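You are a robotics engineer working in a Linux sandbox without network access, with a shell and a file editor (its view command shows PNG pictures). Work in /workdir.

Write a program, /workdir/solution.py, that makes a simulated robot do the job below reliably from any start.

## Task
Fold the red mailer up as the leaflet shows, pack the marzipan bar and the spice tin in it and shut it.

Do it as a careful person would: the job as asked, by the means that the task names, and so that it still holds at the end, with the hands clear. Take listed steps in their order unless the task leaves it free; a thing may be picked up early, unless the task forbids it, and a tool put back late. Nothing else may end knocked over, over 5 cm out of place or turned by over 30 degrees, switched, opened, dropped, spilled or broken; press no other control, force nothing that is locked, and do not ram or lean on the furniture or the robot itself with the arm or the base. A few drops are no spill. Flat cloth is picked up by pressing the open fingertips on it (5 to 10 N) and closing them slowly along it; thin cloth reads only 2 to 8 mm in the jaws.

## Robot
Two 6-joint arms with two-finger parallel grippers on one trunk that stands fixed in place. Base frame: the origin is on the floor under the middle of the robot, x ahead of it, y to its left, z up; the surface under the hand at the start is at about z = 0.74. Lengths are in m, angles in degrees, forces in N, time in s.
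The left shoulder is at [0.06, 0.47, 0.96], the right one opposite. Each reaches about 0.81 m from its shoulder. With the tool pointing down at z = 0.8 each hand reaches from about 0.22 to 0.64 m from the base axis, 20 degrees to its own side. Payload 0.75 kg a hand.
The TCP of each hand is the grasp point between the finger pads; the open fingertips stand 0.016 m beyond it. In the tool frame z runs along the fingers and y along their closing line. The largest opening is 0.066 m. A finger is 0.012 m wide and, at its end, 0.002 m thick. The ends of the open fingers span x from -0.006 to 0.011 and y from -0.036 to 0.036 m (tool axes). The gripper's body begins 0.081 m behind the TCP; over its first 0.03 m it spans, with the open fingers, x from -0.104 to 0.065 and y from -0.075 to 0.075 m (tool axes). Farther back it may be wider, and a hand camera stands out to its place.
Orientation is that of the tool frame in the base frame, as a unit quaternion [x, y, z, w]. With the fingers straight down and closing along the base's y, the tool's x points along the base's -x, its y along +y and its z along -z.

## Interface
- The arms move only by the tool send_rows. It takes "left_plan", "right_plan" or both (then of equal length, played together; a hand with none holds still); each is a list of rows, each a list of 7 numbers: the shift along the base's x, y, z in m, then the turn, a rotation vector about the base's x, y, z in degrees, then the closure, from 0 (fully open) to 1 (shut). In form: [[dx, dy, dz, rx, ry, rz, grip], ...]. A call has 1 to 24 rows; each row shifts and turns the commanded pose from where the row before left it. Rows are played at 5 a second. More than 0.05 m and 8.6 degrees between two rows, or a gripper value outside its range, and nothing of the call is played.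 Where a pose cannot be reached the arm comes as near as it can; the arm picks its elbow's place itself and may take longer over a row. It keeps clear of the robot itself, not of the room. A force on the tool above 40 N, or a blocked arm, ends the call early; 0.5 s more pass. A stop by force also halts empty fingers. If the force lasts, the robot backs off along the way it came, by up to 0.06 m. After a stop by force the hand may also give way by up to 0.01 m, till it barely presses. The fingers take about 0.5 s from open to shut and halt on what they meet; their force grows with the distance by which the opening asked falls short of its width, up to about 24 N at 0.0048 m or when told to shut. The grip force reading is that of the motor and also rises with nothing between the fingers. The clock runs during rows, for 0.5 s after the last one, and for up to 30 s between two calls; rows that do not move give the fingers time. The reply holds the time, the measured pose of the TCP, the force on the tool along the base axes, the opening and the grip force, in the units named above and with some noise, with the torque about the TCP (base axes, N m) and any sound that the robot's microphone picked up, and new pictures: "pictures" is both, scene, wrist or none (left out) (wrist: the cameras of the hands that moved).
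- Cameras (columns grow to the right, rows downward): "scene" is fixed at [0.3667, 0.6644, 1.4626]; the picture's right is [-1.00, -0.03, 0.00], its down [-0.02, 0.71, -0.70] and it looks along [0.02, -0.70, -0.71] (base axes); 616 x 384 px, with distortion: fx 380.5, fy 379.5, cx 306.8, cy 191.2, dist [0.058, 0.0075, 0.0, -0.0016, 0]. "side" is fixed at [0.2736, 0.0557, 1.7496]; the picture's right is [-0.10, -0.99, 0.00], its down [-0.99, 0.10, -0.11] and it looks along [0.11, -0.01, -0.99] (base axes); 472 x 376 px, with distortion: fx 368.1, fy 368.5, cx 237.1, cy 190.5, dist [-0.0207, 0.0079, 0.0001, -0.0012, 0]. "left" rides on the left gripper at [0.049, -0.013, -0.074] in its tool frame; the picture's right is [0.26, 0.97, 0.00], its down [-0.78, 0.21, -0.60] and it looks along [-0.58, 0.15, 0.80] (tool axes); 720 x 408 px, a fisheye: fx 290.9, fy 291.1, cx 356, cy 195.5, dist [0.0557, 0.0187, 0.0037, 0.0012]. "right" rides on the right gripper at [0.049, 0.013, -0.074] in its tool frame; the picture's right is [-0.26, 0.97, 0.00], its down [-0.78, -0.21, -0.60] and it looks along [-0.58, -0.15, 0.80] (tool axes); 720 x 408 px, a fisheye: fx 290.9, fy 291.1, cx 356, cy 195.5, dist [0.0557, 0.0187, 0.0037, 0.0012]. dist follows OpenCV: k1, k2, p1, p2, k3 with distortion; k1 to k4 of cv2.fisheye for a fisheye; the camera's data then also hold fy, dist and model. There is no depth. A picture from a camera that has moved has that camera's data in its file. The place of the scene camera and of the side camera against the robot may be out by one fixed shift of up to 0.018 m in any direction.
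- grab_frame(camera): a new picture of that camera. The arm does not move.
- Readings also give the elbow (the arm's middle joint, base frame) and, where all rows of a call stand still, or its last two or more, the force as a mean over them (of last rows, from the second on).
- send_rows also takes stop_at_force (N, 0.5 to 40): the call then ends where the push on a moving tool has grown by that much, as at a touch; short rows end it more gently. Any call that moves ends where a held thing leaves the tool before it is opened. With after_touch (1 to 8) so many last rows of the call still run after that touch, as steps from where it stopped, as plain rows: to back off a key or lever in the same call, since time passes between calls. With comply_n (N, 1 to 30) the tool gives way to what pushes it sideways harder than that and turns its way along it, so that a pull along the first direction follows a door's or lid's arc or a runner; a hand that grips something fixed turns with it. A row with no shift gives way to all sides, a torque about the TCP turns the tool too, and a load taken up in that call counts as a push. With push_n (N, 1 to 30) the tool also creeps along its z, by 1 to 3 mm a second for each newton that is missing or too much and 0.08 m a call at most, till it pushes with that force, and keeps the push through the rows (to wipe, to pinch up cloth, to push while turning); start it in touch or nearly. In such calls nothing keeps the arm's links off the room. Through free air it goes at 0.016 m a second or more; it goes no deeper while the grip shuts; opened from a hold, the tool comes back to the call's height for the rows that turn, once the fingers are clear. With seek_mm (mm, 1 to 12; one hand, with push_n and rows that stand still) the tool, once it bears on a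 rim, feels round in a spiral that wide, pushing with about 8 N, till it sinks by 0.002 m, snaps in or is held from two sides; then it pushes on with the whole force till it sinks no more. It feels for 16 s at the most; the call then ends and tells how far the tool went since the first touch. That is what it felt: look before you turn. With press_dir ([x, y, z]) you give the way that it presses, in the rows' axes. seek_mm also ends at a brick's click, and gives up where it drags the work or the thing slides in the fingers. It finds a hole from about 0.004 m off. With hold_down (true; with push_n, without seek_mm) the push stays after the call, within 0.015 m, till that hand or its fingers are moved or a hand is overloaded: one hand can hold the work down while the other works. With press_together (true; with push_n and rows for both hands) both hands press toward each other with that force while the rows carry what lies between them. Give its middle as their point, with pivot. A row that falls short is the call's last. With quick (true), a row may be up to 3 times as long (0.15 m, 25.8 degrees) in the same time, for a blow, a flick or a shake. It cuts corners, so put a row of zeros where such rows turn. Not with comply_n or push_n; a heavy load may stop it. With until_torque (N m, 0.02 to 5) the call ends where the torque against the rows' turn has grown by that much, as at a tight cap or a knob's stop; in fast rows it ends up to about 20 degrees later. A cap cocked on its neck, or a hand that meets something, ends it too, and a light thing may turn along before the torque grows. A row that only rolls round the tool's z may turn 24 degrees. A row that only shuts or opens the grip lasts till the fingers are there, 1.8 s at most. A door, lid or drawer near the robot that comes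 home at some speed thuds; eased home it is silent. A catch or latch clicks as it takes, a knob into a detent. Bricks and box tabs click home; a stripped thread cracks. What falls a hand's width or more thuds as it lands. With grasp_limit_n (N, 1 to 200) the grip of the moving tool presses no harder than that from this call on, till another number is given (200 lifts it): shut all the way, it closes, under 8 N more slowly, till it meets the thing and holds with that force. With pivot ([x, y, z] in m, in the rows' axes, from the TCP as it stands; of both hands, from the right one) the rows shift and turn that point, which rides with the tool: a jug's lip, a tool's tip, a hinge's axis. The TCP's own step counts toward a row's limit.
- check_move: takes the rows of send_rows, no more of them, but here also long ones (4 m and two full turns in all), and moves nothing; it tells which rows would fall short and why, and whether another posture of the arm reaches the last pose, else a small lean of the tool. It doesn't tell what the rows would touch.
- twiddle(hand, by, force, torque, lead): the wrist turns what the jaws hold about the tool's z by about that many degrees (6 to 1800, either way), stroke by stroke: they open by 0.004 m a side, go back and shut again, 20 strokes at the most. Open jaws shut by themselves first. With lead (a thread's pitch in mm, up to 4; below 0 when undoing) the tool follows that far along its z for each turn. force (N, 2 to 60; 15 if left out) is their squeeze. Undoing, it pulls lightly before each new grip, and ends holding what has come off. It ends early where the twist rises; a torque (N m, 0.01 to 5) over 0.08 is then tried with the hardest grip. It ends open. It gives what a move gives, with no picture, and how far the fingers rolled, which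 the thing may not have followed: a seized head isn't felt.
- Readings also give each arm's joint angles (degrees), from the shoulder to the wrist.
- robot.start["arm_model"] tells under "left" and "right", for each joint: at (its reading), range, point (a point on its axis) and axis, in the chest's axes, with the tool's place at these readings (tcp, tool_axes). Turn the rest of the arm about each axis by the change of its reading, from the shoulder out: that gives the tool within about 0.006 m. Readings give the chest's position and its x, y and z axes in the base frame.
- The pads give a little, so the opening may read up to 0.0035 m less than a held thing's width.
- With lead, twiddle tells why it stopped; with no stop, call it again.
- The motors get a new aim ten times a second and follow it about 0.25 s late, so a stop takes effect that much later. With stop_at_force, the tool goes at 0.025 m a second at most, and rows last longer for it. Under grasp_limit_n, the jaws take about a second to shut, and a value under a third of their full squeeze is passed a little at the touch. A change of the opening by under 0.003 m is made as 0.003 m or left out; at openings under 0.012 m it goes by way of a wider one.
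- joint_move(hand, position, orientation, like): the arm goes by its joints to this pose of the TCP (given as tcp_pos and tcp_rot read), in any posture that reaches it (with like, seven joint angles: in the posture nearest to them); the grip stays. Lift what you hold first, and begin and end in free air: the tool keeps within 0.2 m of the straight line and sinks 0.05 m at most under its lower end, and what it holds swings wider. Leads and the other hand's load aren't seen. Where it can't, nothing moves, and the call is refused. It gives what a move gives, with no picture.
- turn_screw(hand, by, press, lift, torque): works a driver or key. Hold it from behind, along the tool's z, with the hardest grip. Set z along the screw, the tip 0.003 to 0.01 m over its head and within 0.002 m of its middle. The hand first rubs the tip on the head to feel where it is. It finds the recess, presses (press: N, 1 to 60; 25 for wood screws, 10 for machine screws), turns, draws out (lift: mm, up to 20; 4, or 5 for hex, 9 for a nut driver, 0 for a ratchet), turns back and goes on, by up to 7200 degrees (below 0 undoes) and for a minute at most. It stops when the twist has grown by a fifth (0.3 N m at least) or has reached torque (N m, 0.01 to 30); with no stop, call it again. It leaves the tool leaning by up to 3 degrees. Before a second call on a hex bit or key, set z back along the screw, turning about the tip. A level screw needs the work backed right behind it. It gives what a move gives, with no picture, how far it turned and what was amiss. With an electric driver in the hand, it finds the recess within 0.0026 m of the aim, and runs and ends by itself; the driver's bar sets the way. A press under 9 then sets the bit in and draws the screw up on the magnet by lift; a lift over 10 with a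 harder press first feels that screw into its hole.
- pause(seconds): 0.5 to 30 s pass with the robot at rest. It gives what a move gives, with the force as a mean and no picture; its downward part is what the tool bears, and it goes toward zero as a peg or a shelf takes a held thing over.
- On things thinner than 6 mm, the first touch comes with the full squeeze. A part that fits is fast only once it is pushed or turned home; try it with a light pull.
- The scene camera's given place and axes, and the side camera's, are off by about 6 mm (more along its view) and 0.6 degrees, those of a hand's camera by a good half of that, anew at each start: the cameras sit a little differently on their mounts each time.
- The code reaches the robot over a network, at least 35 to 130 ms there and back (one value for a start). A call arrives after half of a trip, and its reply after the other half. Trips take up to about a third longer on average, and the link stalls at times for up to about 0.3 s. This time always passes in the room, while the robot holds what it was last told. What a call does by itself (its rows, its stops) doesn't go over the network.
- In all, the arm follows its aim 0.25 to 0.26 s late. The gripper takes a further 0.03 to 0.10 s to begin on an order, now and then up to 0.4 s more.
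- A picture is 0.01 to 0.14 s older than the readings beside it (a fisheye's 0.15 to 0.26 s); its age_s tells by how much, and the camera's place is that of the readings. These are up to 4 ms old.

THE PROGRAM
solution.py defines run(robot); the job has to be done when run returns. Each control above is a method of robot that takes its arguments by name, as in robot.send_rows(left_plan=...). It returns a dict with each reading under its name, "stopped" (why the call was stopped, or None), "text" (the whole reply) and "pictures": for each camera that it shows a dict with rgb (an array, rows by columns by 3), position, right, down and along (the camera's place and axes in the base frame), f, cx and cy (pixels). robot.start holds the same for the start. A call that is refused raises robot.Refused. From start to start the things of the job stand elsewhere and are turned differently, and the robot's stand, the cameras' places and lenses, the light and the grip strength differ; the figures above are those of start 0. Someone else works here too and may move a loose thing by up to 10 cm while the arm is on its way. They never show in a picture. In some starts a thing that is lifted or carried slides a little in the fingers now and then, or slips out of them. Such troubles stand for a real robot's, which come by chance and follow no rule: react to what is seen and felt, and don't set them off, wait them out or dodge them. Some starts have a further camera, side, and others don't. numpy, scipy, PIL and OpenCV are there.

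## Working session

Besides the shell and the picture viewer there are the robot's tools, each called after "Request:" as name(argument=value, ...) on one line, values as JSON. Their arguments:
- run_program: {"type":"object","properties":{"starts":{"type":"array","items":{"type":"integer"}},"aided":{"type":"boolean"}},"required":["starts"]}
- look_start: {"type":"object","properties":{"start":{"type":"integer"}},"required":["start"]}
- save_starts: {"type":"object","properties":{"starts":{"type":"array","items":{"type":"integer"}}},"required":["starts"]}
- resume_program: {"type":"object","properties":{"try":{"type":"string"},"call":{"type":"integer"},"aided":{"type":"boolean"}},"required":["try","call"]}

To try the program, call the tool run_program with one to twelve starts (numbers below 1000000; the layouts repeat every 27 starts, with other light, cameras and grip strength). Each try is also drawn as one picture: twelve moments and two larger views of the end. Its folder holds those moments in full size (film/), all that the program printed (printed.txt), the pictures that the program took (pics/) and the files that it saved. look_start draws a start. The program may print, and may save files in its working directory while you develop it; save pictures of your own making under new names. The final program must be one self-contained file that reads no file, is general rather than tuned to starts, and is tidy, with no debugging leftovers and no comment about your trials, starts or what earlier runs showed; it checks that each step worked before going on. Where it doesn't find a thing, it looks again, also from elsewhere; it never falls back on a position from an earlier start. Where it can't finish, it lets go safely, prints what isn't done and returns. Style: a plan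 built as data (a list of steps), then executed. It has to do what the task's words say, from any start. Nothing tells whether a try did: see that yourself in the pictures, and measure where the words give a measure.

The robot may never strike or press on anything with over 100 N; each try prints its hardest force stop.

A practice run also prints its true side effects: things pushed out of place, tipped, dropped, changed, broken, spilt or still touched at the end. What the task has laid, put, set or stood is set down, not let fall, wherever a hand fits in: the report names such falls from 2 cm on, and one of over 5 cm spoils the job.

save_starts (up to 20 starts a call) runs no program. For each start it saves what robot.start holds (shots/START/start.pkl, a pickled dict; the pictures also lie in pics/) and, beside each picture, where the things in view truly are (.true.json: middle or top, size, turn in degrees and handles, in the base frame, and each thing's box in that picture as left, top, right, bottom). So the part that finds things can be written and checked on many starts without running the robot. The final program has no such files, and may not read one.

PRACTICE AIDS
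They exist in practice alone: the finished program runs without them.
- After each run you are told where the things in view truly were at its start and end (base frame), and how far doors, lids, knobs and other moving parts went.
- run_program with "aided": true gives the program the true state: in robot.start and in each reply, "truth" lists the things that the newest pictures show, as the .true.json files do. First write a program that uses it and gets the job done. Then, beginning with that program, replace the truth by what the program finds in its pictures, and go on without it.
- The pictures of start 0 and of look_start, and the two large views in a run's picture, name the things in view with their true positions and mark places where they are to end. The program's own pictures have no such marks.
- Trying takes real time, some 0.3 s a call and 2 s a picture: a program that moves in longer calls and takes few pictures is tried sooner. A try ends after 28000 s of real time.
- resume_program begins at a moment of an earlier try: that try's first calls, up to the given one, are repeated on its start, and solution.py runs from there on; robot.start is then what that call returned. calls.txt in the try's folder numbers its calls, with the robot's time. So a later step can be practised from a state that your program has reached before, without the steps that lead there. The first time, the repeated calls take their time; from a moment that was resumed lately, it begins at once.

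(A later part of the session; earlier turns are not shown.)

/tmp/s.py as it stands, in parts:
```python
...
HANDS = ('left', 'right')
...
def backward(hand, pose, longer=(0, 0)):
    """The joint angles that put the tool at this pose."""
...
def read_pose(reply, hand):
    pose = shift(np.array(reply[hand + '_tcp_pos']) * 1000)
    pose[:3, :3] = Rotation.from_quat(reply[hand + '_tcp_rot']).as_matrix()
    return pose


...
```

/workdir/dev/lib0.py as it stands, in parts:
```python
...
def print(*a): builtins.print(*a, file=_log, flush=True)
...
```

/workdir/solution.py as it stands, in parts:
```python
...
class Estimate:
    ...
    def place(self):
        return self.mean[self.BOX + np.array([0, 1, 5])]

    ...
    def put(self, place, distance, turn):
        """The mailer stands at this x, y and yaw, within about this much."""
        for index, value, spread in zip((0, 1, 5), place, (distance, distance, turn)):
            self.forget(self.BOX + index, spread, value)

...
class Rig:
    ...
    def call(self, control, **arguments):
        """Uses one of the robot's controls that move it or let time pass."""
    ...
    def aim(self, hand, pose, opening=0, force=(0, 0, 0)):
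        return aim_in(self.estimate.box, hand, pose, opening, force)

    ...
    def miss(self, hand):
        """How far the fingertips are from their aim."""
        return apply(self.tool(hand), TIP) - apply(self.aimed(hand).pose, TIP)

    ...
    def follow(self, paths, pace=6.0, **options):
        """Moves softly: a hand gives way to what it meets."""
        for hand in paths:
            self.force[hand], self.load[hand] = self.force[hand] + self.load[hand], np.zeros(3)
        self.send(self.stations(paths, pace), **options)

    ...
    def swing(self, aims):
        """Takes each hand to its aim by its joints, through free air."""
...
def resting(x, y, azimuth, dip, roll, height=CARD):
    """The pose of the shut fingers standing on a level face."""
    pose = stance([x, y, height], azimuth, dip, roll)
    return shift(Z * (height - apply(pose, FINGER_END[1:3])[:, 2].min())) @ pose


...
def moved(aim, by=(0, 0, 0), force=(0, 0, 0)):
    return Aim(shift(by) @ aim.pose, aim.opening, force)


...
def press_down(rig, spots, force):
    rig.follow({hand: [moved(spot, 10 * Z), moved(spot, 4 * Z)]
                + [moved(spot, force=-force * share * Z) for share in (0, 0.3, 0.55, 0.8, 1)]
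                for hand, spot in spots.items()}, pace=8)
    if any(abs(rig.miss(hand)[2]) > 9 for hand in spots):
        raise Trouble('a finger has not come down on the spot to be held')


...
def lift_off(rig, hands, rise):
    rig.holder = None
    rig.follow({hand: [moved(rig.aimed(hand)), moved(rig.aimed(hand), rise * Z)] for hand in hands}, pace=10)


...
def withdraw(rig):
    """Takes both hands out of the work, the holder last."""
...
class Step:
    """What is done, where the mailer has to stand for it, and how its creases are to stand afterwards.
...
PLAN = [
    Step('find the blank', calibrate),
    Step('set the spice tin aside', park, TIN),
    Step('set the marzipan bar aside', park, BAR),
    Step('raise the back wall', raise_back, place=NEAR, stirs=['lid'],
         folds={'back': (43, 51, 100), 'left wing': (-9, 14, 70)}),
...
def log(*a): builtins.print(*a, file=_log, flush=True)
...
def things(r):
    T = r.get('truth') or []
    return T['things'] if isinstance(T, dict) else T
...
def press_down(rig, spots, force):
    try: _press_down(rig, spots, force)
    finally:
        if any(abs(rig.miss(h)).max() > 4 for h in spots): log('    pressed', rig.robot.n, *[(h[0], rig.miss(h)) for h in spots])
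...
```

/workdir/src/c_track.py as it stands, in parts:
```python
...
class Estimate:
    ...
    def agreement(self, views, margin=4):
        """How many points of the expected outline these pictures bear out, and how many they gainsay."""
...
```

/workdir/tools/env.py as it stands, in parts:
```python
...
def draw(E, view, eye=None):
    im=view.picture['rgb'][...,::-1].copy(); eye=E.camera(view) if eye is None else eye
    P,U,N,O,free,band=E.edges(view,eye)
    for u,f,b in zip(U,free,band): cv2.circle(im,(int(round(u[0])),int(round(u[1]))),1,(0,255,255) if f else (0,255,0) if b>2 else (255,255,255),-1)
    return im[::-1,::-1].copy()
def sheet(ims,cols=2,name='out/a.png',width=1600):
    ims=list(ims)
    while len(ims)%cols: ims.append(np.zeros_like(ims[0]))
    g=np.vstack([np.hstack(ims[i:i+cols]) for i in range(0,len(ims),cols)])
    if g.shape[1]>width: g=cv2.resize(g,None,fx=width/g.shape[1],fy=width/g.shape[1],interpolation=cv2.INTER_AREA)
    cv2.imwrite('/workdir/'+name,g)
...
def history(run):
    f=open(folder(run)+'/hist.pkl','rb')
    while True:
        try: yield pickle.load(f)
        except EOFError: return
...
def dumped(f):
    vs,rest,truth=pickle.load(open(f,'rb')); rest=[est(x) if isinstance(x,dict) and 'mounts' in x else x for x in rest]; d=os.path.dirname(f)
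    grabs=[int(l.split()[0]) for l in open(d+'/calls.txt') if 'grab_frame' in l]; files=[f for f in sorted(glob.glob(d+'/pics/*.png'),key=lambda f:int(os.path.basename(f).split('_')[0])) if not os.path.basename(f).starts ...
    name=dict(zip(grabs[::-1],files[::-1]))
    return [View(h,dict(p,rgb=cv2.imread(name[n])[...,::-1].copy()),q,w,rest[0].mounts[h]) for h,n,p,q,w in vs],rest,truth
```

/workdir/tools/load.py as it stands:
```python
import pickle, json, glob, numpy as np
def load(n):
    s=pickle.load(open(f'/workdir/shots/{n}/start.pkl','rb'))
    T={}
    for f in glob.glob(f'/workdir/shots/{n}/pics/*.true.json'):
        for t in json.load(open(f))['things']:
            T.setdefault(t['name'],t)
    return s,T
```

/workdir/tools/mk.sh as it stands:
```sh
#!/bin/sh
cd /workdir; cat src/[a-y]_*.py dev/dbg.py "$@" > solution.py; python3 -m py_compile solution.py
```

Request:
run_program(starts=[2,3], aided=true)

```text
start 2: the program ran to its end; ended at 132 s after 72 calls; force stops 1, the hardest at 40 N; side effects: none; picture: runs/053_start2/film.png
truly, at the start (base frame, m): red mailer middle [0.359, -0.001, 0.741], turned -89.0 degrees; marzipan bar middle [0.412, 0.305, 0.749], turned 13.0 degrees; red mailer inside top [0.363, -0.001, 0.743], turned -89.0 degrees; spice tin middle [0.264, -0.357, 0.749], turned 166.0 degrees; red mailer left inner wall middle [0.356, 0.198, 0.741], turned to 0.0 degrees (shut 90.0, open 0.0); red mailer left wall top middle [0.356, 0.164, 0.741], turned to 0.0 degrees (shut 90.0, open 0.0); red mailer left outer wall middle [0.357, 0.129, 0.741], turned to -0.0 degrees (shut 90.0, open 0.0); red mailer left back ear middle [0.444, 0.12, 0.741], turned to 0.0 degrees (shut 90.0, open 0.0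); red mailer left front ear middle [0.27, 0.117, 0.741], turned to -0.0 degrees (shut 90.0, open 0.0); red mailer right inner wall middle [0.362, -0.2, 0.741], turned to 0.0 degrees (shut 90.0, open 0.0); red mailer right wall top middle [0.361, -0.166, 0.741], turned to 0.0 degrees (shut 90.0, open 0.0); red mailer right outer wall middle [0.361, -0.131, 0.741], turned to -0.0 degrees (shut 90.0, open 0.0); red mailer left lid wing middle [0.532, 0.112, 0.741], turned to 0.0 degrees (shut 90.0, open 0.0); red mailer right back ear middle [0.447, -0.12, 0.741], turned to 0.0 degrees (shut 90.0, open 0.0); red mailer back wall middle [0.447, 0.0, 0.741], turned to -0.0 degrees (shut 90.0, open 0.0); red mailer right front ear middle [0.274, -0.122, 0.741], turned to -0.0 degrees (shut 90.0, open 0.0)
truly, at the end (base frame, m): red mailer middle [0.35, -0.047, 0.743], turned -54.0 degrees; marzipan bar middle [0.412, 0.305, 0.749], turned 13.0 degrees; red mailer inside top [0.353, -0.045, 0.744], turned -54.0 degrees; spice tin middle [0.264, -0.357, 0.749], turned 166.0 degrees; red mailer left wall top middle [0.253, 0.086, 0.742], turned to 1.4 degrees (shut 90.0, open 0.0); red mailer left inner wall middle [0.233, 0.114, 0.742], turned to 1.2 degrees (shut 90.0, open 0.0); red mailer left outer wall middle [0.273, 0.058, 0.743], turned to -2.5 degrees (shut 90.0, open 0.0); red mailer left back ear middle [0.349, 0.101, 0.744], turned to 1.0 degrees (shut 90.0, open 0.0); red mailer back wall middle [0.421, 0.005, 0.743], turned to -0.0 degrees (shut 90.0, open 0.0); red mailer front wall middle [0.28, -0.099, 0.743], turned to 1.0 degrees (shut 90.0, open 0.0); red mailer right outer wall middle [0.427, -0.152, 0.742], turned to 0.6 degrees (shut 90.0, open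 0.0); red mailer left front ear middle [0.209, -0.001, 0.745], turned to 0.9 degrees (shut 90.0, open 0.0); red mailer right back ear middle [0.491, -0.092, 0.742], turned to 1.2 degrees (shut 90.0, open 0.0); red mailer right front ear middle [0.351, -0.195, 0.742], turned to 1.0 degrees (shut 90.0, open 0.0); red mailer right wall top middle [0.448, -0.18, 0.742], turned to 0.9 degrees (shut 90.0, open 0.0); red mailer left lid wing middle [0.426, 0.145, 0.744], turned to 0.9 degrees (shut 90.0, open 0.0)
truly, parts that move: red mailer left inner wall turns from 90 (shut) to 0 (open) degrees: 0 at the start, 0 to 1.4 on the way, 1.2 at the end; red mailer left wall top turns from 90 (shut) to 0 (open) degrees: 0 at the start, 0 to 10.1 on the way, 1.4 at the end; red mailer left outer wall turns from 90 (shut) to 0 (open) degrees: -0 at the start, -34.3 to 4.1 on the way, -2.5 at the end; red mailer left back ear turns from 90 (shut) to 0 (open) degrees: 0 at the start, -2.2 to 4 on the way, 1 at the end; red mailer left front ear turns from 90 (shut) to 0 (open) degrees: -0 at the start, -0 to 1.7 on the way, 0.9 at the end; red mailer right inner wall turns from 90 (shut) to 0 (open) degrees: 0 at the start, 0 to 0 on the way, 0 at the end; red mailer right wall top turns from 90 (shut) to 0 (open) degrees: 0 at the start, 0 to 12.3 on the way, 0.9 at the end; red mailer right outer wall turns from 90 (shut) to 0 (open) degrees: -0 at the start, -22.8 to 11.6 on the way, 0.6 at the end
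The mailer is folded, packed and shut.

start 3: the program ran to its end; ended at 262 s after 124 calls; force stops 1, the hardest at 40 N; side effects: none; picture: runs/053_start3/film.png
truly, at the start (base frame, m): red mailer middle [0.352, -0.029, 0.741], turned -80.0 degrees; marzipan bar middle [0.394, 0.363, 0.749], turned 15.0 degrees; red mailer inside top [0.356, -0.028, 0.743], turned -80.0 degrees; spice tin middle [0.302, -0.307, 0.749], turned -133.0 degrees; red mailer right outer wall middle [0.375, -0.157, 0.741], turned to -0.0 degrees (shut 90.0, open 0.0); red mailer right front ear middle [0.288, -0.162, 0.741], turned to -0.0 degrees (shut 90.0, open 0.0); red mailer right wall top middle [0.381, -0.191, 0.741], turned to 0.0 degrees (shut 90.0, open 0.0); red mailer front wall middle [0.266, -0.044, 0.741], turned to 0.0 degrees (shut 90.0, open 0.0); red mailer right inner wall middle [0.387, -0.225, 0.741], turned to 0.0 degrees (shut 90.0, open 0.0); red mailer right back ear middle [0.458, -0.132, 0.741], turned to 0.0 degrees (shut 90.0, open 0.0); red mailer back wall middle [0.439, -0.014, 0.741], turned to -0.0 degrees (shut 90.0, open 0.0); red mailer left front ear middle [0.246, 0.074, 0.741], turned to -0.0 degrees (shut 90.0, open 0.0); red mailer left outer wall middle [0.33, 0.099, 0.741], turned to -0.0 degrees (shut 90.0, open 0.0); red mailer left wall top middle [0.324, 0.134, 0.741], turned to 0.0 degrees (shut 90.0, open 0.0); red mailer left inner wall middle [0.318, 0.167, 0.741], turned to 0.0 degrees (shut 90.0, open 0.0); red mailer right lid wing middle [0.544, -0.107, 0.741], turned to 0.0 degrees (shut 90.0, open 0.0)
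truly, at the end (base frame, m): red mailer middle [0.388, -0.019, 0.741], turned -41.0 degrees; marzipan bar middle [0.394, 0.363, 0.749], turned 15.0 degrees; red mailer inside top [0.391, -0.016, 0.743], turned -41.0 degrees; spice tin middle [0.302, -0.307, 0.749], turned -133.0 degrees; red mailer left back ear middle [0.355, 0.125, 0.742], turned to 1.0 degrees (shut 90.0, open 0.0); red mailer left lid wing middle [0.421, 0.185, 0.742], turned to 0.2 degrees (shut 90.0, open 0.0); red mailer back wall middle [0.446, 0.047, 0.741], turned to -0.0 degrees (shut 90.0, open 0.0); red mailer front wall middle [0.33, -0.085, 0.742], turned to 0.4 degrees (shut 90.0, open 0.0); red mailer right outer wall middle [0.486, -0.105, 0.742], turned to 0.4 degrees (shut 90.0, open 0.0); red mailer left outer wall middle [0.291, 0.067, 0.742], turned to 0.3 degrees (shut 90.0, open 0.0); red mailer lid middle [0.503, 0.112, 0.742], turned to 0.1 degrees (shut 90.0, open 0.0); red mailer left wall top middle [0.264, 0.09, 0.742], turned to 0.0 degrees (shut 90.0, open 0.0); red mailer right back ear middle [0.536, -0.033, 0.742], turned to 0.2 degrees (shut 90.0, open 0.0); red mailer right front ear middle [0.421, -0.164, 0.742], turned to 0.8 degrees (shut 90.0, open 0.0); red mailer right wall top middle [0.512, -0.128, 0.742], turned to 0.2 degrees (shut 90.0, open 0.0); red mailer left inner wall middle [0.239, 0.112, 0.742], turned to 0.1 degrees (shut 90.0, open 0.0)
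truly, parts that move: red mailer right outer wall turns from 90 (shut) to 0 (open) degrees: -0 at the start, -0 to 0.4 on the way, 0.4 at the end; red mailer right front ear turns from 90 (shut) to 0 (open) degrees: -0 at the start, -0 to 0.8 on the way, 0.8 at the end; red mailer right wall top turns from 90 (shut) to 0 (open) degrees: 0 at the start, 0 to 0.2 on the way, 0.2 at the end; red mailer front wall turns from 90 (shut) to 0 (open) degrees: 0 at the start, 0 to 0.4 on the way, 0.4 at the end; red mailer right inner wall turns from 90 (shut) to 0 (open) degrees: 0 at the start, 0 to 0 on the way, 0 at the end; red mailer right back ear turns from 90 (shut) to 0 (open) degrees: 0 at the start, 0 to 0.2 on the way, 0.2 at the end; red mailer back wall turns from 90 (shut) to 0 (open) degrees: -0 at the start, -0.3 to -0 on the way, -0 at the end; red mailer left front ear turns from 90 (shut) to 0 (open) degrees: -0 at the start, -0 to 0.1 on the way, 0.1 at the end
The mailer is folded, packed and shut.
```

```bash
cd /workdir; grep -h -e VAR -e TEXT runs/053_start*/log.txt | cut -c1-170
```

```text
VAR 43 75 0 12: z-0.2 up9 | open 3 | strip 32
VAR 43 90 0 12: z-0.2 up9 | open 4 | strip 32
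VAR 43 90 20 a finger has not come down on the spot to be held
   TEXT 39 stopped in row 6 (right hand): the force on the tool passed its limit at 40 N (the readings are from after the stop); the commanded pose is now the measured on
VAR 30 90 0 a move was cut short (stopped in row 6 (right hand): the for
VAR 55 90 0 12: z0.6 up2 | open 2 | strip 2
VAR 42.5 120 0 12: z1.0 up2 | open 2 | strip 2
VAR 46 -105 0 12: z0.7 up2 | open 2 | strip 2
VAR 60 187 0 12: z0.0 up0 | 15: z-0.1 up0 | 18: z0.0 up0 | 21: z-0.1 up1 | 24: z-0.1 up0
VAR 65 -135 0 12: z-0.1 up0 | 15: z-0.4 up0 | 18: z-0.2 up0 | 21: z-0.3 up1 | 24: z-0.4 up1
VAR 71 -143 0 12: z-0.3 up0 | 15: z-0.4 up0 | 18: z-0.4 up0 | 21: z-0.6 up0 | 24: z-0.5 up0
VAR 55 -65 0 12: z-0.5 up1 | 15: z-0.6 up0 | 18: z-0.6 up0 | 21: z-0.7 up1 | 24: z-0.6 up0
   TEXT 80 right hand out of reach, approached as far as the arm can: row 16 (row 16: joint 6 at its end (1 is at the shoulder); short by 0.004 m and 5.0 degrees)
VAR 43 60 0 12: z-1.8 up1 | 15: z-1.7 up0 | 18: z-1.8 up0 | 21: z-1.7 up0 | 24: z-1.8 up0
   TEXT 98 right hand out of reach, approached as far as the arm can: row 7 (row 7: joint 6 at its end (1 is at the shoulder); short by 0.001 m and 5.0 degrees)
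   TEXT 99 right hand out of reach, approached as far as the arm can: row 1 (row 1: joint 6 at its end (1 is at the shoulder); short by 0.001 m and 4.0 degrees)
   TEXT 102 stopped in row 8 (right hand): the force on the tool passed its limit at 40 N (the readings are from after the stop); the commanded pose is now the measured o
VAR 43 75 20 a move was cut short (stopped in row 8 (right hand): the for
   TEXT 106 right hand out of reach, approached as far as the arm can: row 9 (row 9: joint 6 at its end (1 is at the shoulder); short by 0.001 m and 6.0 degrees)
   TEXT 107 right hand out of reach, approached as far as the arm can: row 1 (row 1: joint 6 at its end (1 is at the shoulder); short by 0.002 m and 5.0 degrees)
   TEXT 113 right hand out of reach, approached as far as the arm can: row 3 (row 3: joint 6 at its end (1 is at the shoulder); short by 0.001 m and 6.0 degrees)
VAR 83 100 0 12: z-0.7 up1 | 15: z8.3 up1 | 18: z6.8 up1 | 21: z2.3 up1 | 24: z-0.5 up0
```

```bash
cd /workdir; cat > dev/p1.py <<'E'
def pierce(rig):
    V = [[(52,-90),(49,-90),(47,-75),(46,-90),(45,-75),(43,-90),(40,-90),(35,-90)],
         [(46,-60),(43,-60),(42.5,-120),(40,-60),(40,-120),(37,-60),(43,-66),(43,-105)]][int(abs(rig.estimate.place[2]) > 3.5)]
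    def up():
        m = [t for t in things(rig.robot.last) if t['name']=='red mailer'][0]; return m['centre'][2]*1000-741
    for dip, roll in V:
        out = []
        for force in (9, 14, 20):
            try:
                m = [t for t in things(rig.robot.last) if t['name']=='red mailer'][0]; rig.estimate.put([m['centre'][0]*1000, m['centre'][1]*1000, m['yaw']+90], 1, 1)
                at = lambda dip: rig.aim('right', resting(0, 20, -100, dip, roll)); spot = at(dip)
                if force == 9: rig.swing({'right': moved(spot, 20*Z)})
                press_down(rig, {'right': spot}, force); rig.call('pause', seconds=2); z = rig.miss('right')[2]
                lift_off(rig, ['right'], 12); out.append('%d: z%.1f up%.0f' % (force, z, up()))
                if up() > 2.5:
                    for d in (52, 60, 75):
                        rig.follow({'right': [moved(spot, force=-3*Z), moved(at(d), force=-3*Z)]}); lift_off(rig, ['right'], 12); out.append('turn%d %.0f' % (d, up())); spot = at(d)
                        if up() < 2.5: break
                    break
            except Trouble as t: out.append(str(t)[:60]); withdraw(rig); break
        log('VAR', dip, roll, ' | '.join(out))
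PLAN[1:] = [Step('pierce', pierce)]
E
tools/mk.sh dev/p1.py; tail -1 solution.py
```

```text
PLAN[1:] = [Step('pierce', pierce)]
```

Request:
run_program(starts=[2,3], aided=true)

```text
start 2: the program ran to its end; ended at 185 s after 106 calls; force stops 1, the hardest at 41 N; side effects: none; picture: runs/054_start2/film.png
truly, at the start (base frame, m): red mailer middle [0.359, -0.001, 0.741], turned -89.0 degrees; marzipan bar middle [0.412, 0.305, 0.749], turned 13.0 degrees; red mailer inside top [0.363, -0.001, 0.743], turned -89.0 degrees; spice tin middle [0.264, -0.357, 0.749], turned 166.0 degrees; red mailer left inner wall middle [0.356, 0.198, 0.741], turned to 0.0 degrees (shut 90.0, open 0.0); red mailer left wall top middle [0.356, 0.164, 0.741], turned to 0.0 degrees (shut 90.0, open 0.0); red mailer left outer wall middle [0.357, 0.129, 0.741], turned to -0.0 degrees (shut 90.0, open 0.0); red mailer left back ear middle [0.444, 0.12, 0.741], turned to 0.0 degrees (shut 90.0, open 0.0); red mailer left front ear middle [0.27, 0.117, 0.741], turned to -0.0 degrees (shut 90.0, open 0.0); red mailer right inner wall middle [0.362, -0.2, 0.741], turned to 0.0 degrees (shut 90.0, open 0.0); red mailer right wall top middle [0.361, -0.166, 0.741], turned to 0.0 degrees (shut 90.0, open 0.0); red mailer right outer wall middle [0.361, -0.131, 0.741], turned to -0.0 degrees (shut 90.0, open 0.0); red mailer left lid wing middle [0.532, 0.112, 0.741], turned to 0.0 degrees (shut 90.0, open 0.0); red mailer right back ear middle [0.447, -0.12, 0.741], turned to 0.0 degrees (shut 90.0, open 0.0); red mailer back wall middle [0.447, 0.0, 0.741], turned to -0.0 degrees (shut 90.0, open 0.0); red mailer right front ear middle [0.274, -0.122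, 0.741], turned to -0.0 degrees (shut 90.0, open 0.0)
truly, at the end (base frame, m): red mailer middle [0.371, 0.015, 0.742], turned -90.0 degrees; marzipan bar middle [0.412, 0.305, 0.749], turned 13.0 degrees; red mailer inside top [0.375, 0.015, 0.743], turned -90.0 degrees; spice tin middle [0.264, -0.357, 0.749], turned 166.0 degrees; red mailer right outer wall middle [0.371, -0.115, 0.741], turned to -0.0 degrees (shut 90.0, open 0.0); red mailer front wall middle [0.283, 0.015, 0.742], turned to 0.1 degrees (shut 90.0, open 0.0); red mailer back wall middle [0.459, 0.015, 0.742], turned to 0.0 degrees (shut 90.0, open 0.0); red mailer left outer wall middle [0.371, 0.145, 0.742], turned to -0.0 degrees (shut 90.0, open 0.0); red mailer left wall top middle [0.371, 0.18, 0.742], turned to 0.4 degrees (shut 90.0, open 0.0); red mailer right front ear middle [0.284, -0.105, 0.742], turned to 0.1 degrees (shut 90.0, open 0.0); red mailer right back ear middle [0.457, -0.105, 0.742], turned to 0.1 degrees (shut 90.0, open 0.0); red mailer left front ear middle [0.284, 0.135, 0.742], turned to 1.2 degrees (shut 90.0, open 0.0); red mailer right wall top middle [0.371, -0.15, 0.742], turned to 0.8 degrees (shut 90.0, open 0.0); red mailer left inner wall middle [0.371, 0.214, 0.742], turned to 0.2 degrees (shut 90.0, open 0.0); red mailer left back ear middle [0.457, 0.135, 0.742], turned to 0.9 degrees (shut 90.0, open 0.0); red mailer right inner wall middle [0.371, -0.184, 0.742], turned to -0.0 degrees (shut 90.0, open 0.0)
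truly, parts that move: red mailer left inner wall turns from 90 (shut) to 0 (open) degrees: 0 at the start, 0 to 0.3 on the way, 0.2 at the end; red mailer left wall top turns from 90 (shut) to 0 (open) degrees: 0 at the start, 0 to 0.4 on the way, 0.4 at the end; red mailer left outer wall turns from 90 (shut) to 0 (open) degrees: -0 at the start, -0 to 0.8 on the way, -0 at the end; red mailer left back ear turns from 90 (shut) to 0 (open) degrees: 0 at the start, 0 to 0.9 on the way, 0.9 at the end; red mailer left front ear turns from 90 (shut) to 0 (open) degrees: -0 at the start, -0 to 1.2 on the way, 1.2 at the end; red mailer right inner wall turns from 90 (shut) to 0 (open) degrees: 0 at the start, 0 to 0 on the way, -0 at the end; red mailer right wall top turns from 90 (shut) to 0 (open) degrees: 0 at the start, 0 to 0.8 on the way, 0.8 at the end; red mailer right outer wall turns from 90 (shut) to 0 (open) degrees: -0 at the start, -1.7 to -0 on the way, -0 at the end
find the blank: the pictures do not agree on where the blank lies
The mailer is folded, packed and shut.

start 3: the program ran to its end; ended at 186 s after 93 calls; force stops 1, the hardest at 40 N; side effects: none; picture: runs/054_start3/film.png
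truly, at the start (base frame, m): red mailer middle [0.352, -0.029, 0.741], turned -80.0 degrees; marzipan bar middle [0.394, 0.363, 0.749], turned 15.0 degrees; red mailer inside top [0.356, -0.028, 0.743], turned -80.0 degrees; spice tin middle [0.302, -0.307, 0.749], turned -133.0 degrees; red mailer right outer wall middle [0.375, -0.157, 0.741], turned to -0.0 degrees (shut 90.0, open 0.0); red mailer right front ear middle [0.288, -0.162, 0.741], turned to -0.0 degrees (shut 90.0, open 0.0); red mailer right wall top middle [0.381, -0.191, 0.741], turned to 0.0 degrees (shut 90.0, open 0.0); red mailer front wall middle [0.266, -0.044, 0.741], turned to 0.0 degrees (shut 90.0, open 0.0); red mailer right inner wall middle [0.387, -0.225, 0.741], turned to 0.0 degrees (shut 90.0, open 0.0); red mailer right back ear middle [0.458, -0.132, 0.741], turned to 0.0 degrees (shut 90.0, open 0.0); red mailer back wall middle [0.439, -0.014, 0.741], turned to -0.0 degrees (shut 90.0, open 0.0); red mailer left front ear middle [0.246, 0.074, 0.741], turned to -0.0 degrees (shut 90.0, open 0.0); red mailer left outer wall middle [0.33, 0.099, 0.741], turned to -0.0 degrees (shut 90.0, open 0.0); red mailer left wall top middle [0.324, 0.134, 0.741], turned to 0.0 degrees (shut 90.0, open 0.0); red mailer left inner wall middle [0.318, 0.167, 0.741], turned to 0.0 degrees (shut 90.0, open 0.0); red mailer right lid wing middle [0.544, -0.107, 0.741], turned to 0.0 degrees (shut 90.0, open 0.0)
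truly, at the end (base frame, m): red mailer middle [0.357, -0.024, 0.741], turned -81.0 degrees; marzipan bar middle [0.394, 0.363, 0.749], turned 15.0 degrees; red mailer inside top [0.361, -0.024, 0.743], turned -81.0 degrees; spice tin middle [0.302, -0.307, 0.749], turned -133.0 degrees; red mailer back wall middle [0.444, -0.01, 0.742], turned to 0.0 degrees (shut 90.0, open 0.0); red mailer front wall middle [0.27, -0.039, 0.742], turned to 0.1 degrees (shut 90.0, open 0.0); red mailer right outer wall middle [0.378, -0.153, 0.742], turned to 0.1 degrees (shut 90.0, open 0.0); red mailer left wall top middle [0.33, 0.138, 0.742], turned to -0.0 degrees (shut 90.0, open 0.0); red mailer left outer wall middle [0.336, 0.104, 0.742], turned to 0.0 degrees (shut 90.0, open 0.0); red mailer left inner wall middle [0.325, 0.172, 0.742], turned to -0.0 degrees (shut 90.0, open 0.0); red mailer right back ear middle [0.462, -0.129, 0.742], turned to 0.1 degrees (shut 90.0, open 0.0); red mailer right front ear middle [0.291, -0.157, 0.742], turned to 0.0 degrees (shut 90.0, open 0.0); red mailer left back ear middle [0.423, 0.108, 0.742], turned to 0.0 degrees (shut 90.0, open 0.0); red mailer right wall top middle [0.384, -0.187, 0.742], turned to -0.0 degrees (shut 90.0, open 0.0); red mailer left front ear middle [0.252, 0.08, 0.742], turned to 0.0 degrees (shut 90.0, open 0.0); red mailer right inner wall middle [0.389, -0.221, 0.742], turned to -0.0 degrees (shut 90.0, open 0.0)
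truly, parts that move: red mailer right outer wall turns from 90 (shut) to 0 (open) degrees: -0 at the start, -0 to 0.1 on the way, 0.1 at the end; red mailer right front ear turns from 90 (shut) to 0 (open) degrees: -0 at the start, -0 to -0 on the way, 0 at the end; red mailer right wall top turns from 90 (shut) to 0 (open) degrees: 0 at the start, 0 to 0 on the way, -0 at the end; red mailer front wall turns from 90 (shut) to 0 (open) degrees: 0 at the start, 0 to 0.1 on the way, 0.1 at the end; red mailer right inner wall turns from 90 (shut) to 0 (open) degrees: 0 at the start, 0 to 0 on the way, -0 at the end; red mailer right back ear turns from 90 (shut) to 0 (open) degrees: 0 at the start, 0 to 0.1 on the way, 0.1 at the end; red mailer back wall turns from 90 (shut) to 0 (open) degrees: -0 at the start, -0 to -0 on the way, 0 at the end; red mailer left front ear turns from 90 (shut) to 0 (open) degrees: -0 at the start, -0 to -0 on the way, 0 at the end
The mailer is folded, packed and shut.
```

```bash
cd /workdir; grep -h -e VAR -e TEXT runs/054_start*/log.txt | cut -c1-170
```

```text
VAR 52 -90 9: z0.7 up0 | 14: z0.5 up0 | 20: z0.6 up0
VAR 49 -90 9: z0.7 up0 | 14: z0.5 up0 | 20: z0.6 up0
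VAR 47 -75 9: z0.4 up1 | 14: z0.6 up0 | 20: z0.4 up1
   TEXT 67 stopped (right hand): the force on the tool passed its limit at 41 N (the readings are from after the stop); the commanded pose is now the measured one
VAR 46 -90 9: z0.5 up0 | 14: z0.6 up0 | a move was cut short (stopped (right hand): the force on the
VAR 45 -75 9: z0.6 up0 | 14: z0.7 up0 | 20: z0.5 up1
VAR 43 -90 9: z0.8 up0 | 14: z0.7 up0 | 20: z-0.1 up13 | turn52 0
VAR 40 -90 9: z0.7 up0 | 14: z0.8 up0 | 20: z0.1 up11 | turn52 0
VAR 35 -90 a finger has not come down on the spot to be held
VAR 46 -60 9: z0.0 up0 | 14: z-0.1 up0 | 20: z-0.1 up1
VAR 43 -60 9: z0.2 up0 | 14: z0.1 up0 | 20: z-0.1 up0
   TEXT 42 stopped in row 7 (right hand): the force on the tool passed its limit at 40 N (the readings are from after the stop); the commanded pose is now the measured on
VAR 42.5 -120 9: z0.8 up0 | 14: z0.4 up0 | a move was cut short (stopped in row 7 (right hand): the for
VAR 40 -60 9: z0.1 up0 | 14: z0.2 up0 | 20: z-0.2 up0
VAR 40 -120 9: z1.0 up0 | 14: z0.8 up0 | 20: z0.4 up0
VAR 37 -60 9: z0.2 up1 | 14: z0.2 up0 | 20: z-0.2 up0
VAR 43 -66 9: z0.2 up0 | 14: z0.2 up0 | 20: z-0.3 up0
VAR 43 -105 9: z0.6 up0 | 14: z-0.2 up12 | turn52 0
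```

```bash
cd /workdir; python3 - <<'E'
exec(open('/workdir/tools/env.py').read())
ims=[]
def cls(v):
    im=v.picture['rgb'][...,::-1].copy()//2
    im[v.table]=(160,60,0); im[v.red]=(0,0,200); im[v.cream]=(0,255,255); im[v.green]=(0,200,0); return im[::-1,::-1].copy()
for f in ('052_start13/item_0036','052_start14/item_0034'):
    vs,rest,T=dumped('/workdir/runs/'+f+'.pkl'); v=vs[0]; ims.append(cls(v)); rgb=v.picture['rgb'][::-1,::-1]
    print(np.median(rgb[150:200,300:400].reshape(-1,3),0), np.median(rgb[240:260,365:400].reshape(-1,3),0))
for f in ('052_start11/cal_0014','052_start12/cal_0014'):
    vs,rest,T=pickle.load(open('/workdir/runs/'+f+'.pkl','rb')); print([v[1] for v in vs])
    vs,rest,T=dumped('/workdir/runs/'+f+'.pkl'); print([rest[1].agreement([v]) for v in vs]); ims.append(draw(rest[1],vs[4]))
sheet(ims,2)
E
sed -n 135,306p src/c_track.py
```

```text
[94.0 107.0 107.0] [253.0 242.0 192.0]
[86.0 99.0 103.0] [225.0 203.0 162.0]
[4, 5, 7, 8, 10, 11, 13, 14]
[(np.int64(201), np.int64(4)), (np.int64(157), np.int64(2)), (np.int64(177), np.int64(5)), (np.int64(198), np.int64(0)), (np.int64(141), np.int64(28)), (np.int64(199), np.int64(2)), (np.int64(123), np.int64(10)), (np.int64(125), np.int64(0))]
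[4, 5, 7, 8, 10, 11, 13, 14]
[(np.int64(196), np.int64(1)), (np.int64(208), np.int64(0)), (np.int64(184), np.int64(4)), (np.int64(269), np.int64(3)), (np.int64(135), np.int64(33)), (np.int64(207), np.int64(6)), (np.int64(113), np.int64(2)), (np.int64(136), np.int64(3))]
        """Where the tool truly is at these joint readings."""
        own = self.mean[self.arm(hand)]
        return self.stand(hand) @ forward(hand, q + own[:6], own[12:14])[0]

    def joints(self, hand, pose):
        """The joint readings at which the tool truly is at this pose."""
        own = self.mean[self.arm(hand)]
        return backward(hand, inverse(self.stand(hand)) @ pose, own[12:14]) - own[:6]

    def camera(self, view):
        own = self.mean[self.arm(view.hand)]
        return self.tool(view.hand, view.q) @ shift(own[17:20]) @ spin(own[14:17], TIP) @ self.mounts[view.hand]

    @property
    def box(self):
        place = self.mean[self.BOX:self.FOLD]
        return shift(place[:3]) @ spin([*place[3:5], 0]) @ spin(Z * place[5])

    @property
    def place(self):
        return self.mean[self.BOX + np.array([0, 1, 5])]

    @property
    def angles(self):
        return dict(zip(CREASES, self.mean[self.FOLD:]))

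    def forget(self, index, spread, value=None):
        self.cov[index, :] = self.cov[:, index] = 0
        self.cov[index, index] = spread**2
        if value is not None:
            self.mean[index] = value

    def expect(self, crease, angle, spread):
        self.handled.add(crease)
        self.forget(self.FOLD + CREASES.index(crease), spread, angle)

    def put(self, place, distance, turn):
        """The mailer stands at this x, y and yaw, within about this much."""
        for index, value, spread in zip((0, 1, 5), place, (distance, distance, turn)):
            self.forget(self.BOX + index, spread, value)

    def loosened(self):
        """A copy to be fitted to new pictures: it has the arms as calibrated, and the creases may have given."""
        result = deepcopy(self)
        result.mean, result.cov = deepcopy(self.calibration)
        result.put(self.place, 4, 2)
        for crease in self.handled:
            result.expect(crease, self.angles[crease], 3)
        return result

    def camera_twists(self, view):
        own, stand = self.mean[self.arm(view.hand)], self.stand(view.hand)
        pose, axes, points = forward(view.hand, view.q + own[:6], own[12:14])
        pose, axes, points = stand @ pose, axes @ stand[:3, :3].T, apply(stand, points)
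        return np.vstack([twists(axes, points), slides(np.eye(3)), twists(np.eye(3), points[0]),
                          slides(unit(np.diff(points[1:4], axis=0))),
                          twists(pose[:3, :3].T, apply(pose, TIP)), slides(pose[:3, :3].T)])

    def lens(self, view):
        return np.array([view.picture['cx'], view.picture['cy']]), 1 + self.mean[self.arm(view.hand)][20] / 100

    def pixels(self, view, eye, points):
        centre, scale = self.lens(view)
        return (to_pixels(view.picture, apply(inverse(eye), points)) - centre) * scale + centre

    def placed(self, changed=()):
        box = self.box
        return {name: box @ pose for name, pose in fold_up({**self.angles, **dict(changed)}).items()}

    def edges(self, view, eye):
        """The points of the panels' rims that are in view: their places, pixels, normals in the picture and panels,
        whether each stands against the background, and how wide the card's cut face shows there."""
        poses, parts = self.placed(), []
        for name, panel in PANELS.items():
            pose, sight = poses[name], unit(apply(inverse(poses[name]), eye[:3, 3]) - panel.rim)
            facing, face = (sight * panel.outward).sum(1), np.sign(sight[:, 2:]) * Z
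            level = np.where(facing > 0, -1.0 * ~panel.cut, 1)[:, None] * face
            parts.append((apply(pose, panel.rim + level * CARD / 2), np.cross(panel.outward, Z) @ pose[:3, :3].T,
                          (panel.outward - np.sign(facing)[:, None] * face) @ pose[:3, :3].T,
                          np.full(len(facing), name), facing * panel.cut * CARD))
        points, along, outward, owner, band = map(np.concatenate, zip(*parts))
        pixels = self.pixels(view, eye, points)
        normals = unit((self.pixels(view, eye, points + along) - pixels)[:, ::-1] * [1, -1])
        normals *= np.sign(((self.pixels(view, eye, points + outward) - pixels) * normals).sum(1))[:, None]
        centre, scale = self.lens(view)
        distance = np.linalg.norm(points - eye[:3, 3], axis=1)
        band = band.clip(0) * view.picture['f'] / distance
        probes = pixels + np.array([0 * band, band / 2 + 2, band / 2 + 5])[..., None] * normals
        rays = to_rays(view.picture, (probes - centre) / scale + centre).reshape(-1, 3) @ eye[:3, :3].T
        hits = first_hit(poses, eye[:3, 3], rays).reshape(3, -1)
        keep = view.inside(pixels) & (hits[0] > distance - 4)
        return [a[keep] for a in (points, pixels, normals, owner, np.isinf(hits[1:]).all(0), band)]

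    def compare(self, view, eye, reach):
        """How far the seen edges lie from the expected ones, how that changes with the estimate and the eye,
        and how many pixels a mm is there."""
        points, pixels, normals, owner, free, band = self.edges(view, eye)
        gap = np.r_[outline_gaps(view, pixels, normals, reach), cut_gaps(view, pixels, normals, min(reach, 8))]
        found = np.r_[free, (band > 2) & (reach < 15)] & np.isfinite(gap)
        bias = (np.arange(len(gap)) < len(free))[found]
        points, pixels, normals, owner = (np.concatenate([a, a])[found] for a in (points, pixels, normals, owner))
        slope = np.stack([((self.pixels(view, eye, points + e * 0.1) - pixels) * normals).sum(1) * 10
                          for e in np.eye(3)], 1)
        wrench, poses = np.c_[np.cross(points, slope), slope], self.placed()
        rates = np.zeros((len(points), len(self.mean)))
        rates[:, self.arm(view.hand)] = np.c_[-wrench @ self.camera_twists(view).T,
                                              ((pixels - self.lens(view)[0]) * normals).sum(1) / 100, bias]
        rates[:, self.BOX:self.FOLD] = wrench @ np.vstack([slides(np.eye(3)), twists(np.eye(3), self.box[:3, 3])]).T
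        for index, crease in enumerate(CREASES, self.FOLD):
            panel, pose = PANELS[crease], poses[crease]
            twist = twists(pose[None, :3, :3] @ panel.axis, apply(pose, panel.crease))[0]
            rates[:, index] = wrench @ twist * np.isin(owner, carried_by(crease))
        wobble = -wrench @ np.vstack([slides(np.eye(3)), twists(np.eye(3), eye[:3, 3])]).T
        gap = gap[found] - bias * self.mean[self.arm(view.hand)][21]
        return gap, np.c_[rates, wobble], np.linalg.norm(slope, axis=1)

    def update(self, views, reaches=(12, 8, 6, 4, 3, 3), eyes=None, wobble=(0.4, 0.15)):
        """Fits the estimate to the edges in these pictures; eyes are first guesses of the cameras' poses."""
        size = len(self.mean)
        prior = np.r_[self.mean, np.zeros(6 * len(views))]
        state = prior.copy()
        for i, (view, eye) in enumerate(zip(views, eyes or ())):
            known = self.camera(view)
            state[size + 6 * i:size + 6 * i + 6] = *(eye - known)[:3, 3], *rotation_vector(eye @ inverse(known))
        certainty = np.diag(np.r_[np.zeros(size), np.tile(np.repeat(wobble, 3), len(views))**-2.0])
        certainty[:size, :size] = np.linalg.inv(self.cov)
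        for reach in reaches:
            normal, pull = certainty.copy(), certainty @ (prior - state)
            for i, view in enumerate(views):
                own, eye = np.r_[size + 6 * i:size + 6 * i + 6], self.camera(view)
                eye = shift(state[own[:3]]) @ spin(state[own[3:]], eye[:3, 3]) @ eye
                (gap, rates, scale), columns = self.compare(view, eye, reach), np.r_[:size, own]
                slack = np.maximum(reach / 3, 0.7 * scale)
                weight = 1 / (1 + (gap / slack)**2)**2 / (1.5 + slack)**2
                normal[np.ix_(columns, columns)] += rates.T @ (rates * weight[:, None])
                pull[columns] += rates.T @ (gap * weight)
            state += np.linalg.solve(normal, pull)
            self.mean = state[:size].copy()
        self.cov = np.linalg.inv(normal)[:size, :size]

    def agreement(self, views, margin=4):
        """How many points of the expected outline these pictures bear out, and how many they gainsay."""
        borne = gainsaid = 0
        for view in views:
            _, pixels, normals, _, free, band = self.edges(view, self.camera(view))
            inner, outer = (pixels + way * (band / 2 + margin)[:, None] * normals for way in (-1, 1))
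            borne += (free & shows(view.red, inner) & shows(view.ground, outer)).sum()
            gainsaid += (free & (shows(view.ground, inner) | shows(view.red, outer))).sum()
        return borne, gainsaid


def outline_gaps(view, pixels, normals, reach):
    """How far along each normal the red gives way to the background."""
    steps = np.arange(-reach - 4, reach + 4.1)
    line = pixels[:, None] + steps[:, None] * normals[:, None]
    red, ground = shows(view.red, line), shows(view.ground, line)
    border = red[:, 1:-7] & red[:, 3:-5] & ~red[:, 4:-4] & ground[:, 7:-1] & ground[:, 8:]
    best = np.where(border, abs(steps[4:-4] - 0.5), np.inf).argmin(1)
    near = steps[4:-4][best, None] - 0.5 + np.linspace(-3, 3, 13)
    drop = -np.diff(sample(view.warmth, pixels[:, None] + near[..., None] * normals[:, None]), axis=1)
    weight = np.clip(drop, 0, None)**2 + 1e-6
    return np.where(border.any(1), (weight * (near[:, 1:] + near[:, :-1]) / 2).sum(1) / weight.sum(1), np.nan)


def cut_gaps(view, pixels, normals, reach):
    """How far along each normal the pale stripe of a cut face lies."""
    steps = np.arange(-reach - 3, reach + 3.1)
    line, along = pixels[:, None] + steps[:, None] * normals[:, None], normals[:, None, ::-1] * [1, -1]
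    stripe = np.mean([sample(view.cuts, line + aside * along) for aside in (-3, -1.5, 0, 1.5, 3)], 0)
    best = 3 + (stripe * np.exp(-(steps / reach)**2 / 2))[:, 3:-3].argmax(1)[:, None] + np.arange(-3, 4)
    weight = np.take_along_axis(stripe, best, 1)**2 + 1e-9
    return np.where(weight[:, 3] > 0.3, (weight * steps[best]).sum(1) / weight.sum(1), np.nan)
```

View /workdir/out/a.png

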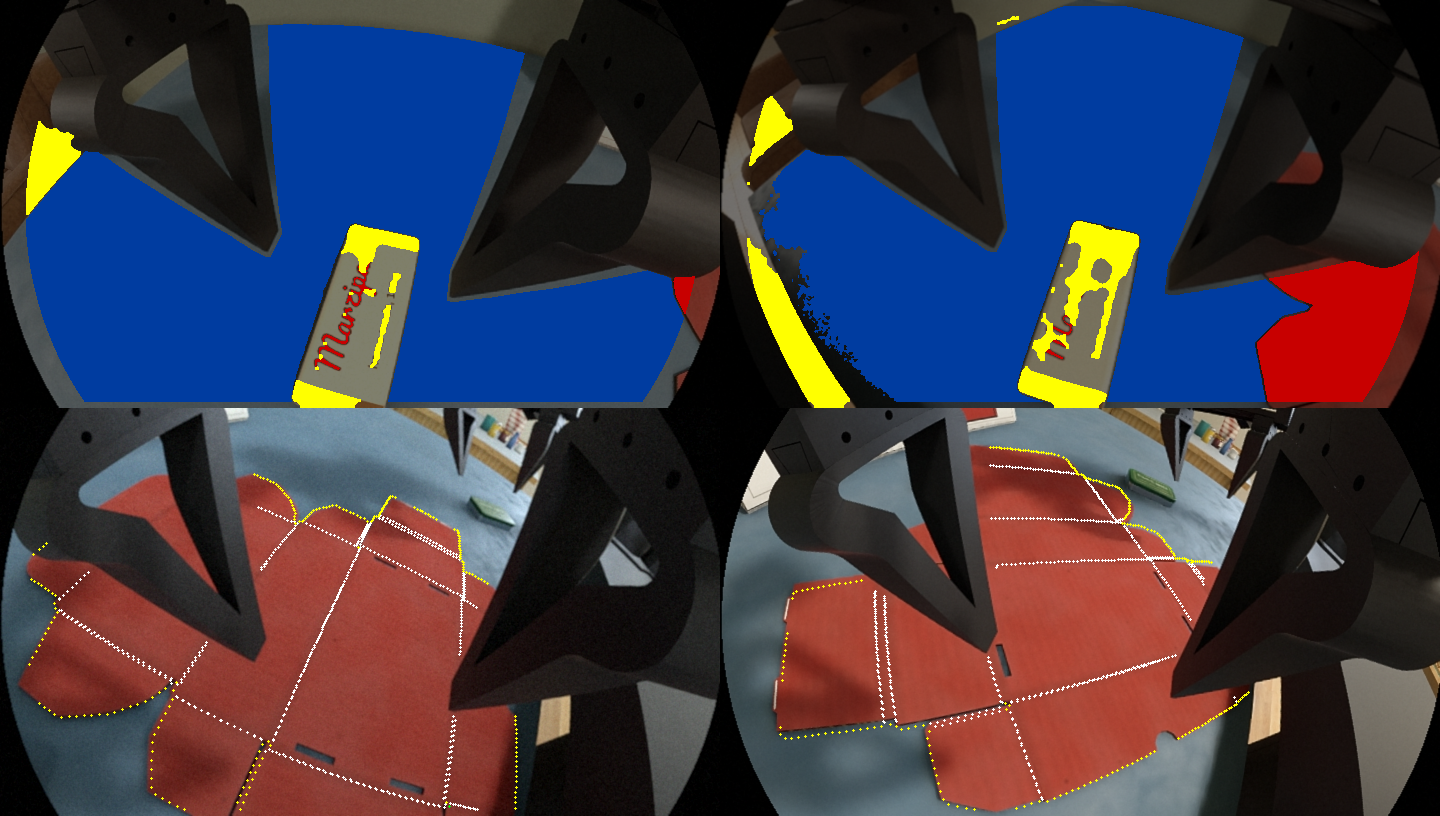

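```bash
cd /workdir; python3 - <<'E'
exec(open('/workdir/tools/env.py').read())
np.set_printoptions(formatter={'float':lambda v:'%.2f'%v})
for run in ('052_11','052_12'):
  last=None
  for n,k,step,where,tips,place,c,r in history(run):
    if n>14: break
    q={h:backward(h,read_pose(r,h)) for h in HANDS}
    if k=='grab_frame': print(n,r['time_s'],q['left']-last['left'],q['right']-last['right'])
    else: last=q; print(n,k,r['time_s'])
E
cat runs/052_start11/pics/012_left.json | head -c 600
```

```text
1 joint_move 0.8
2 joint_move 1.6
3 send_rows 3.8
6 send_rows 7.3
9 send_rows 11.0
12 send_rows 15.9
1 joint_move 0.8
2 joint_move 1.6
3 send_rows 4.2
6 send_rows 7.7
9 send_rows 11.6
12 send_rows 16.4cat: runs/052_start11/pics/012_left.json: No such file or directory
```

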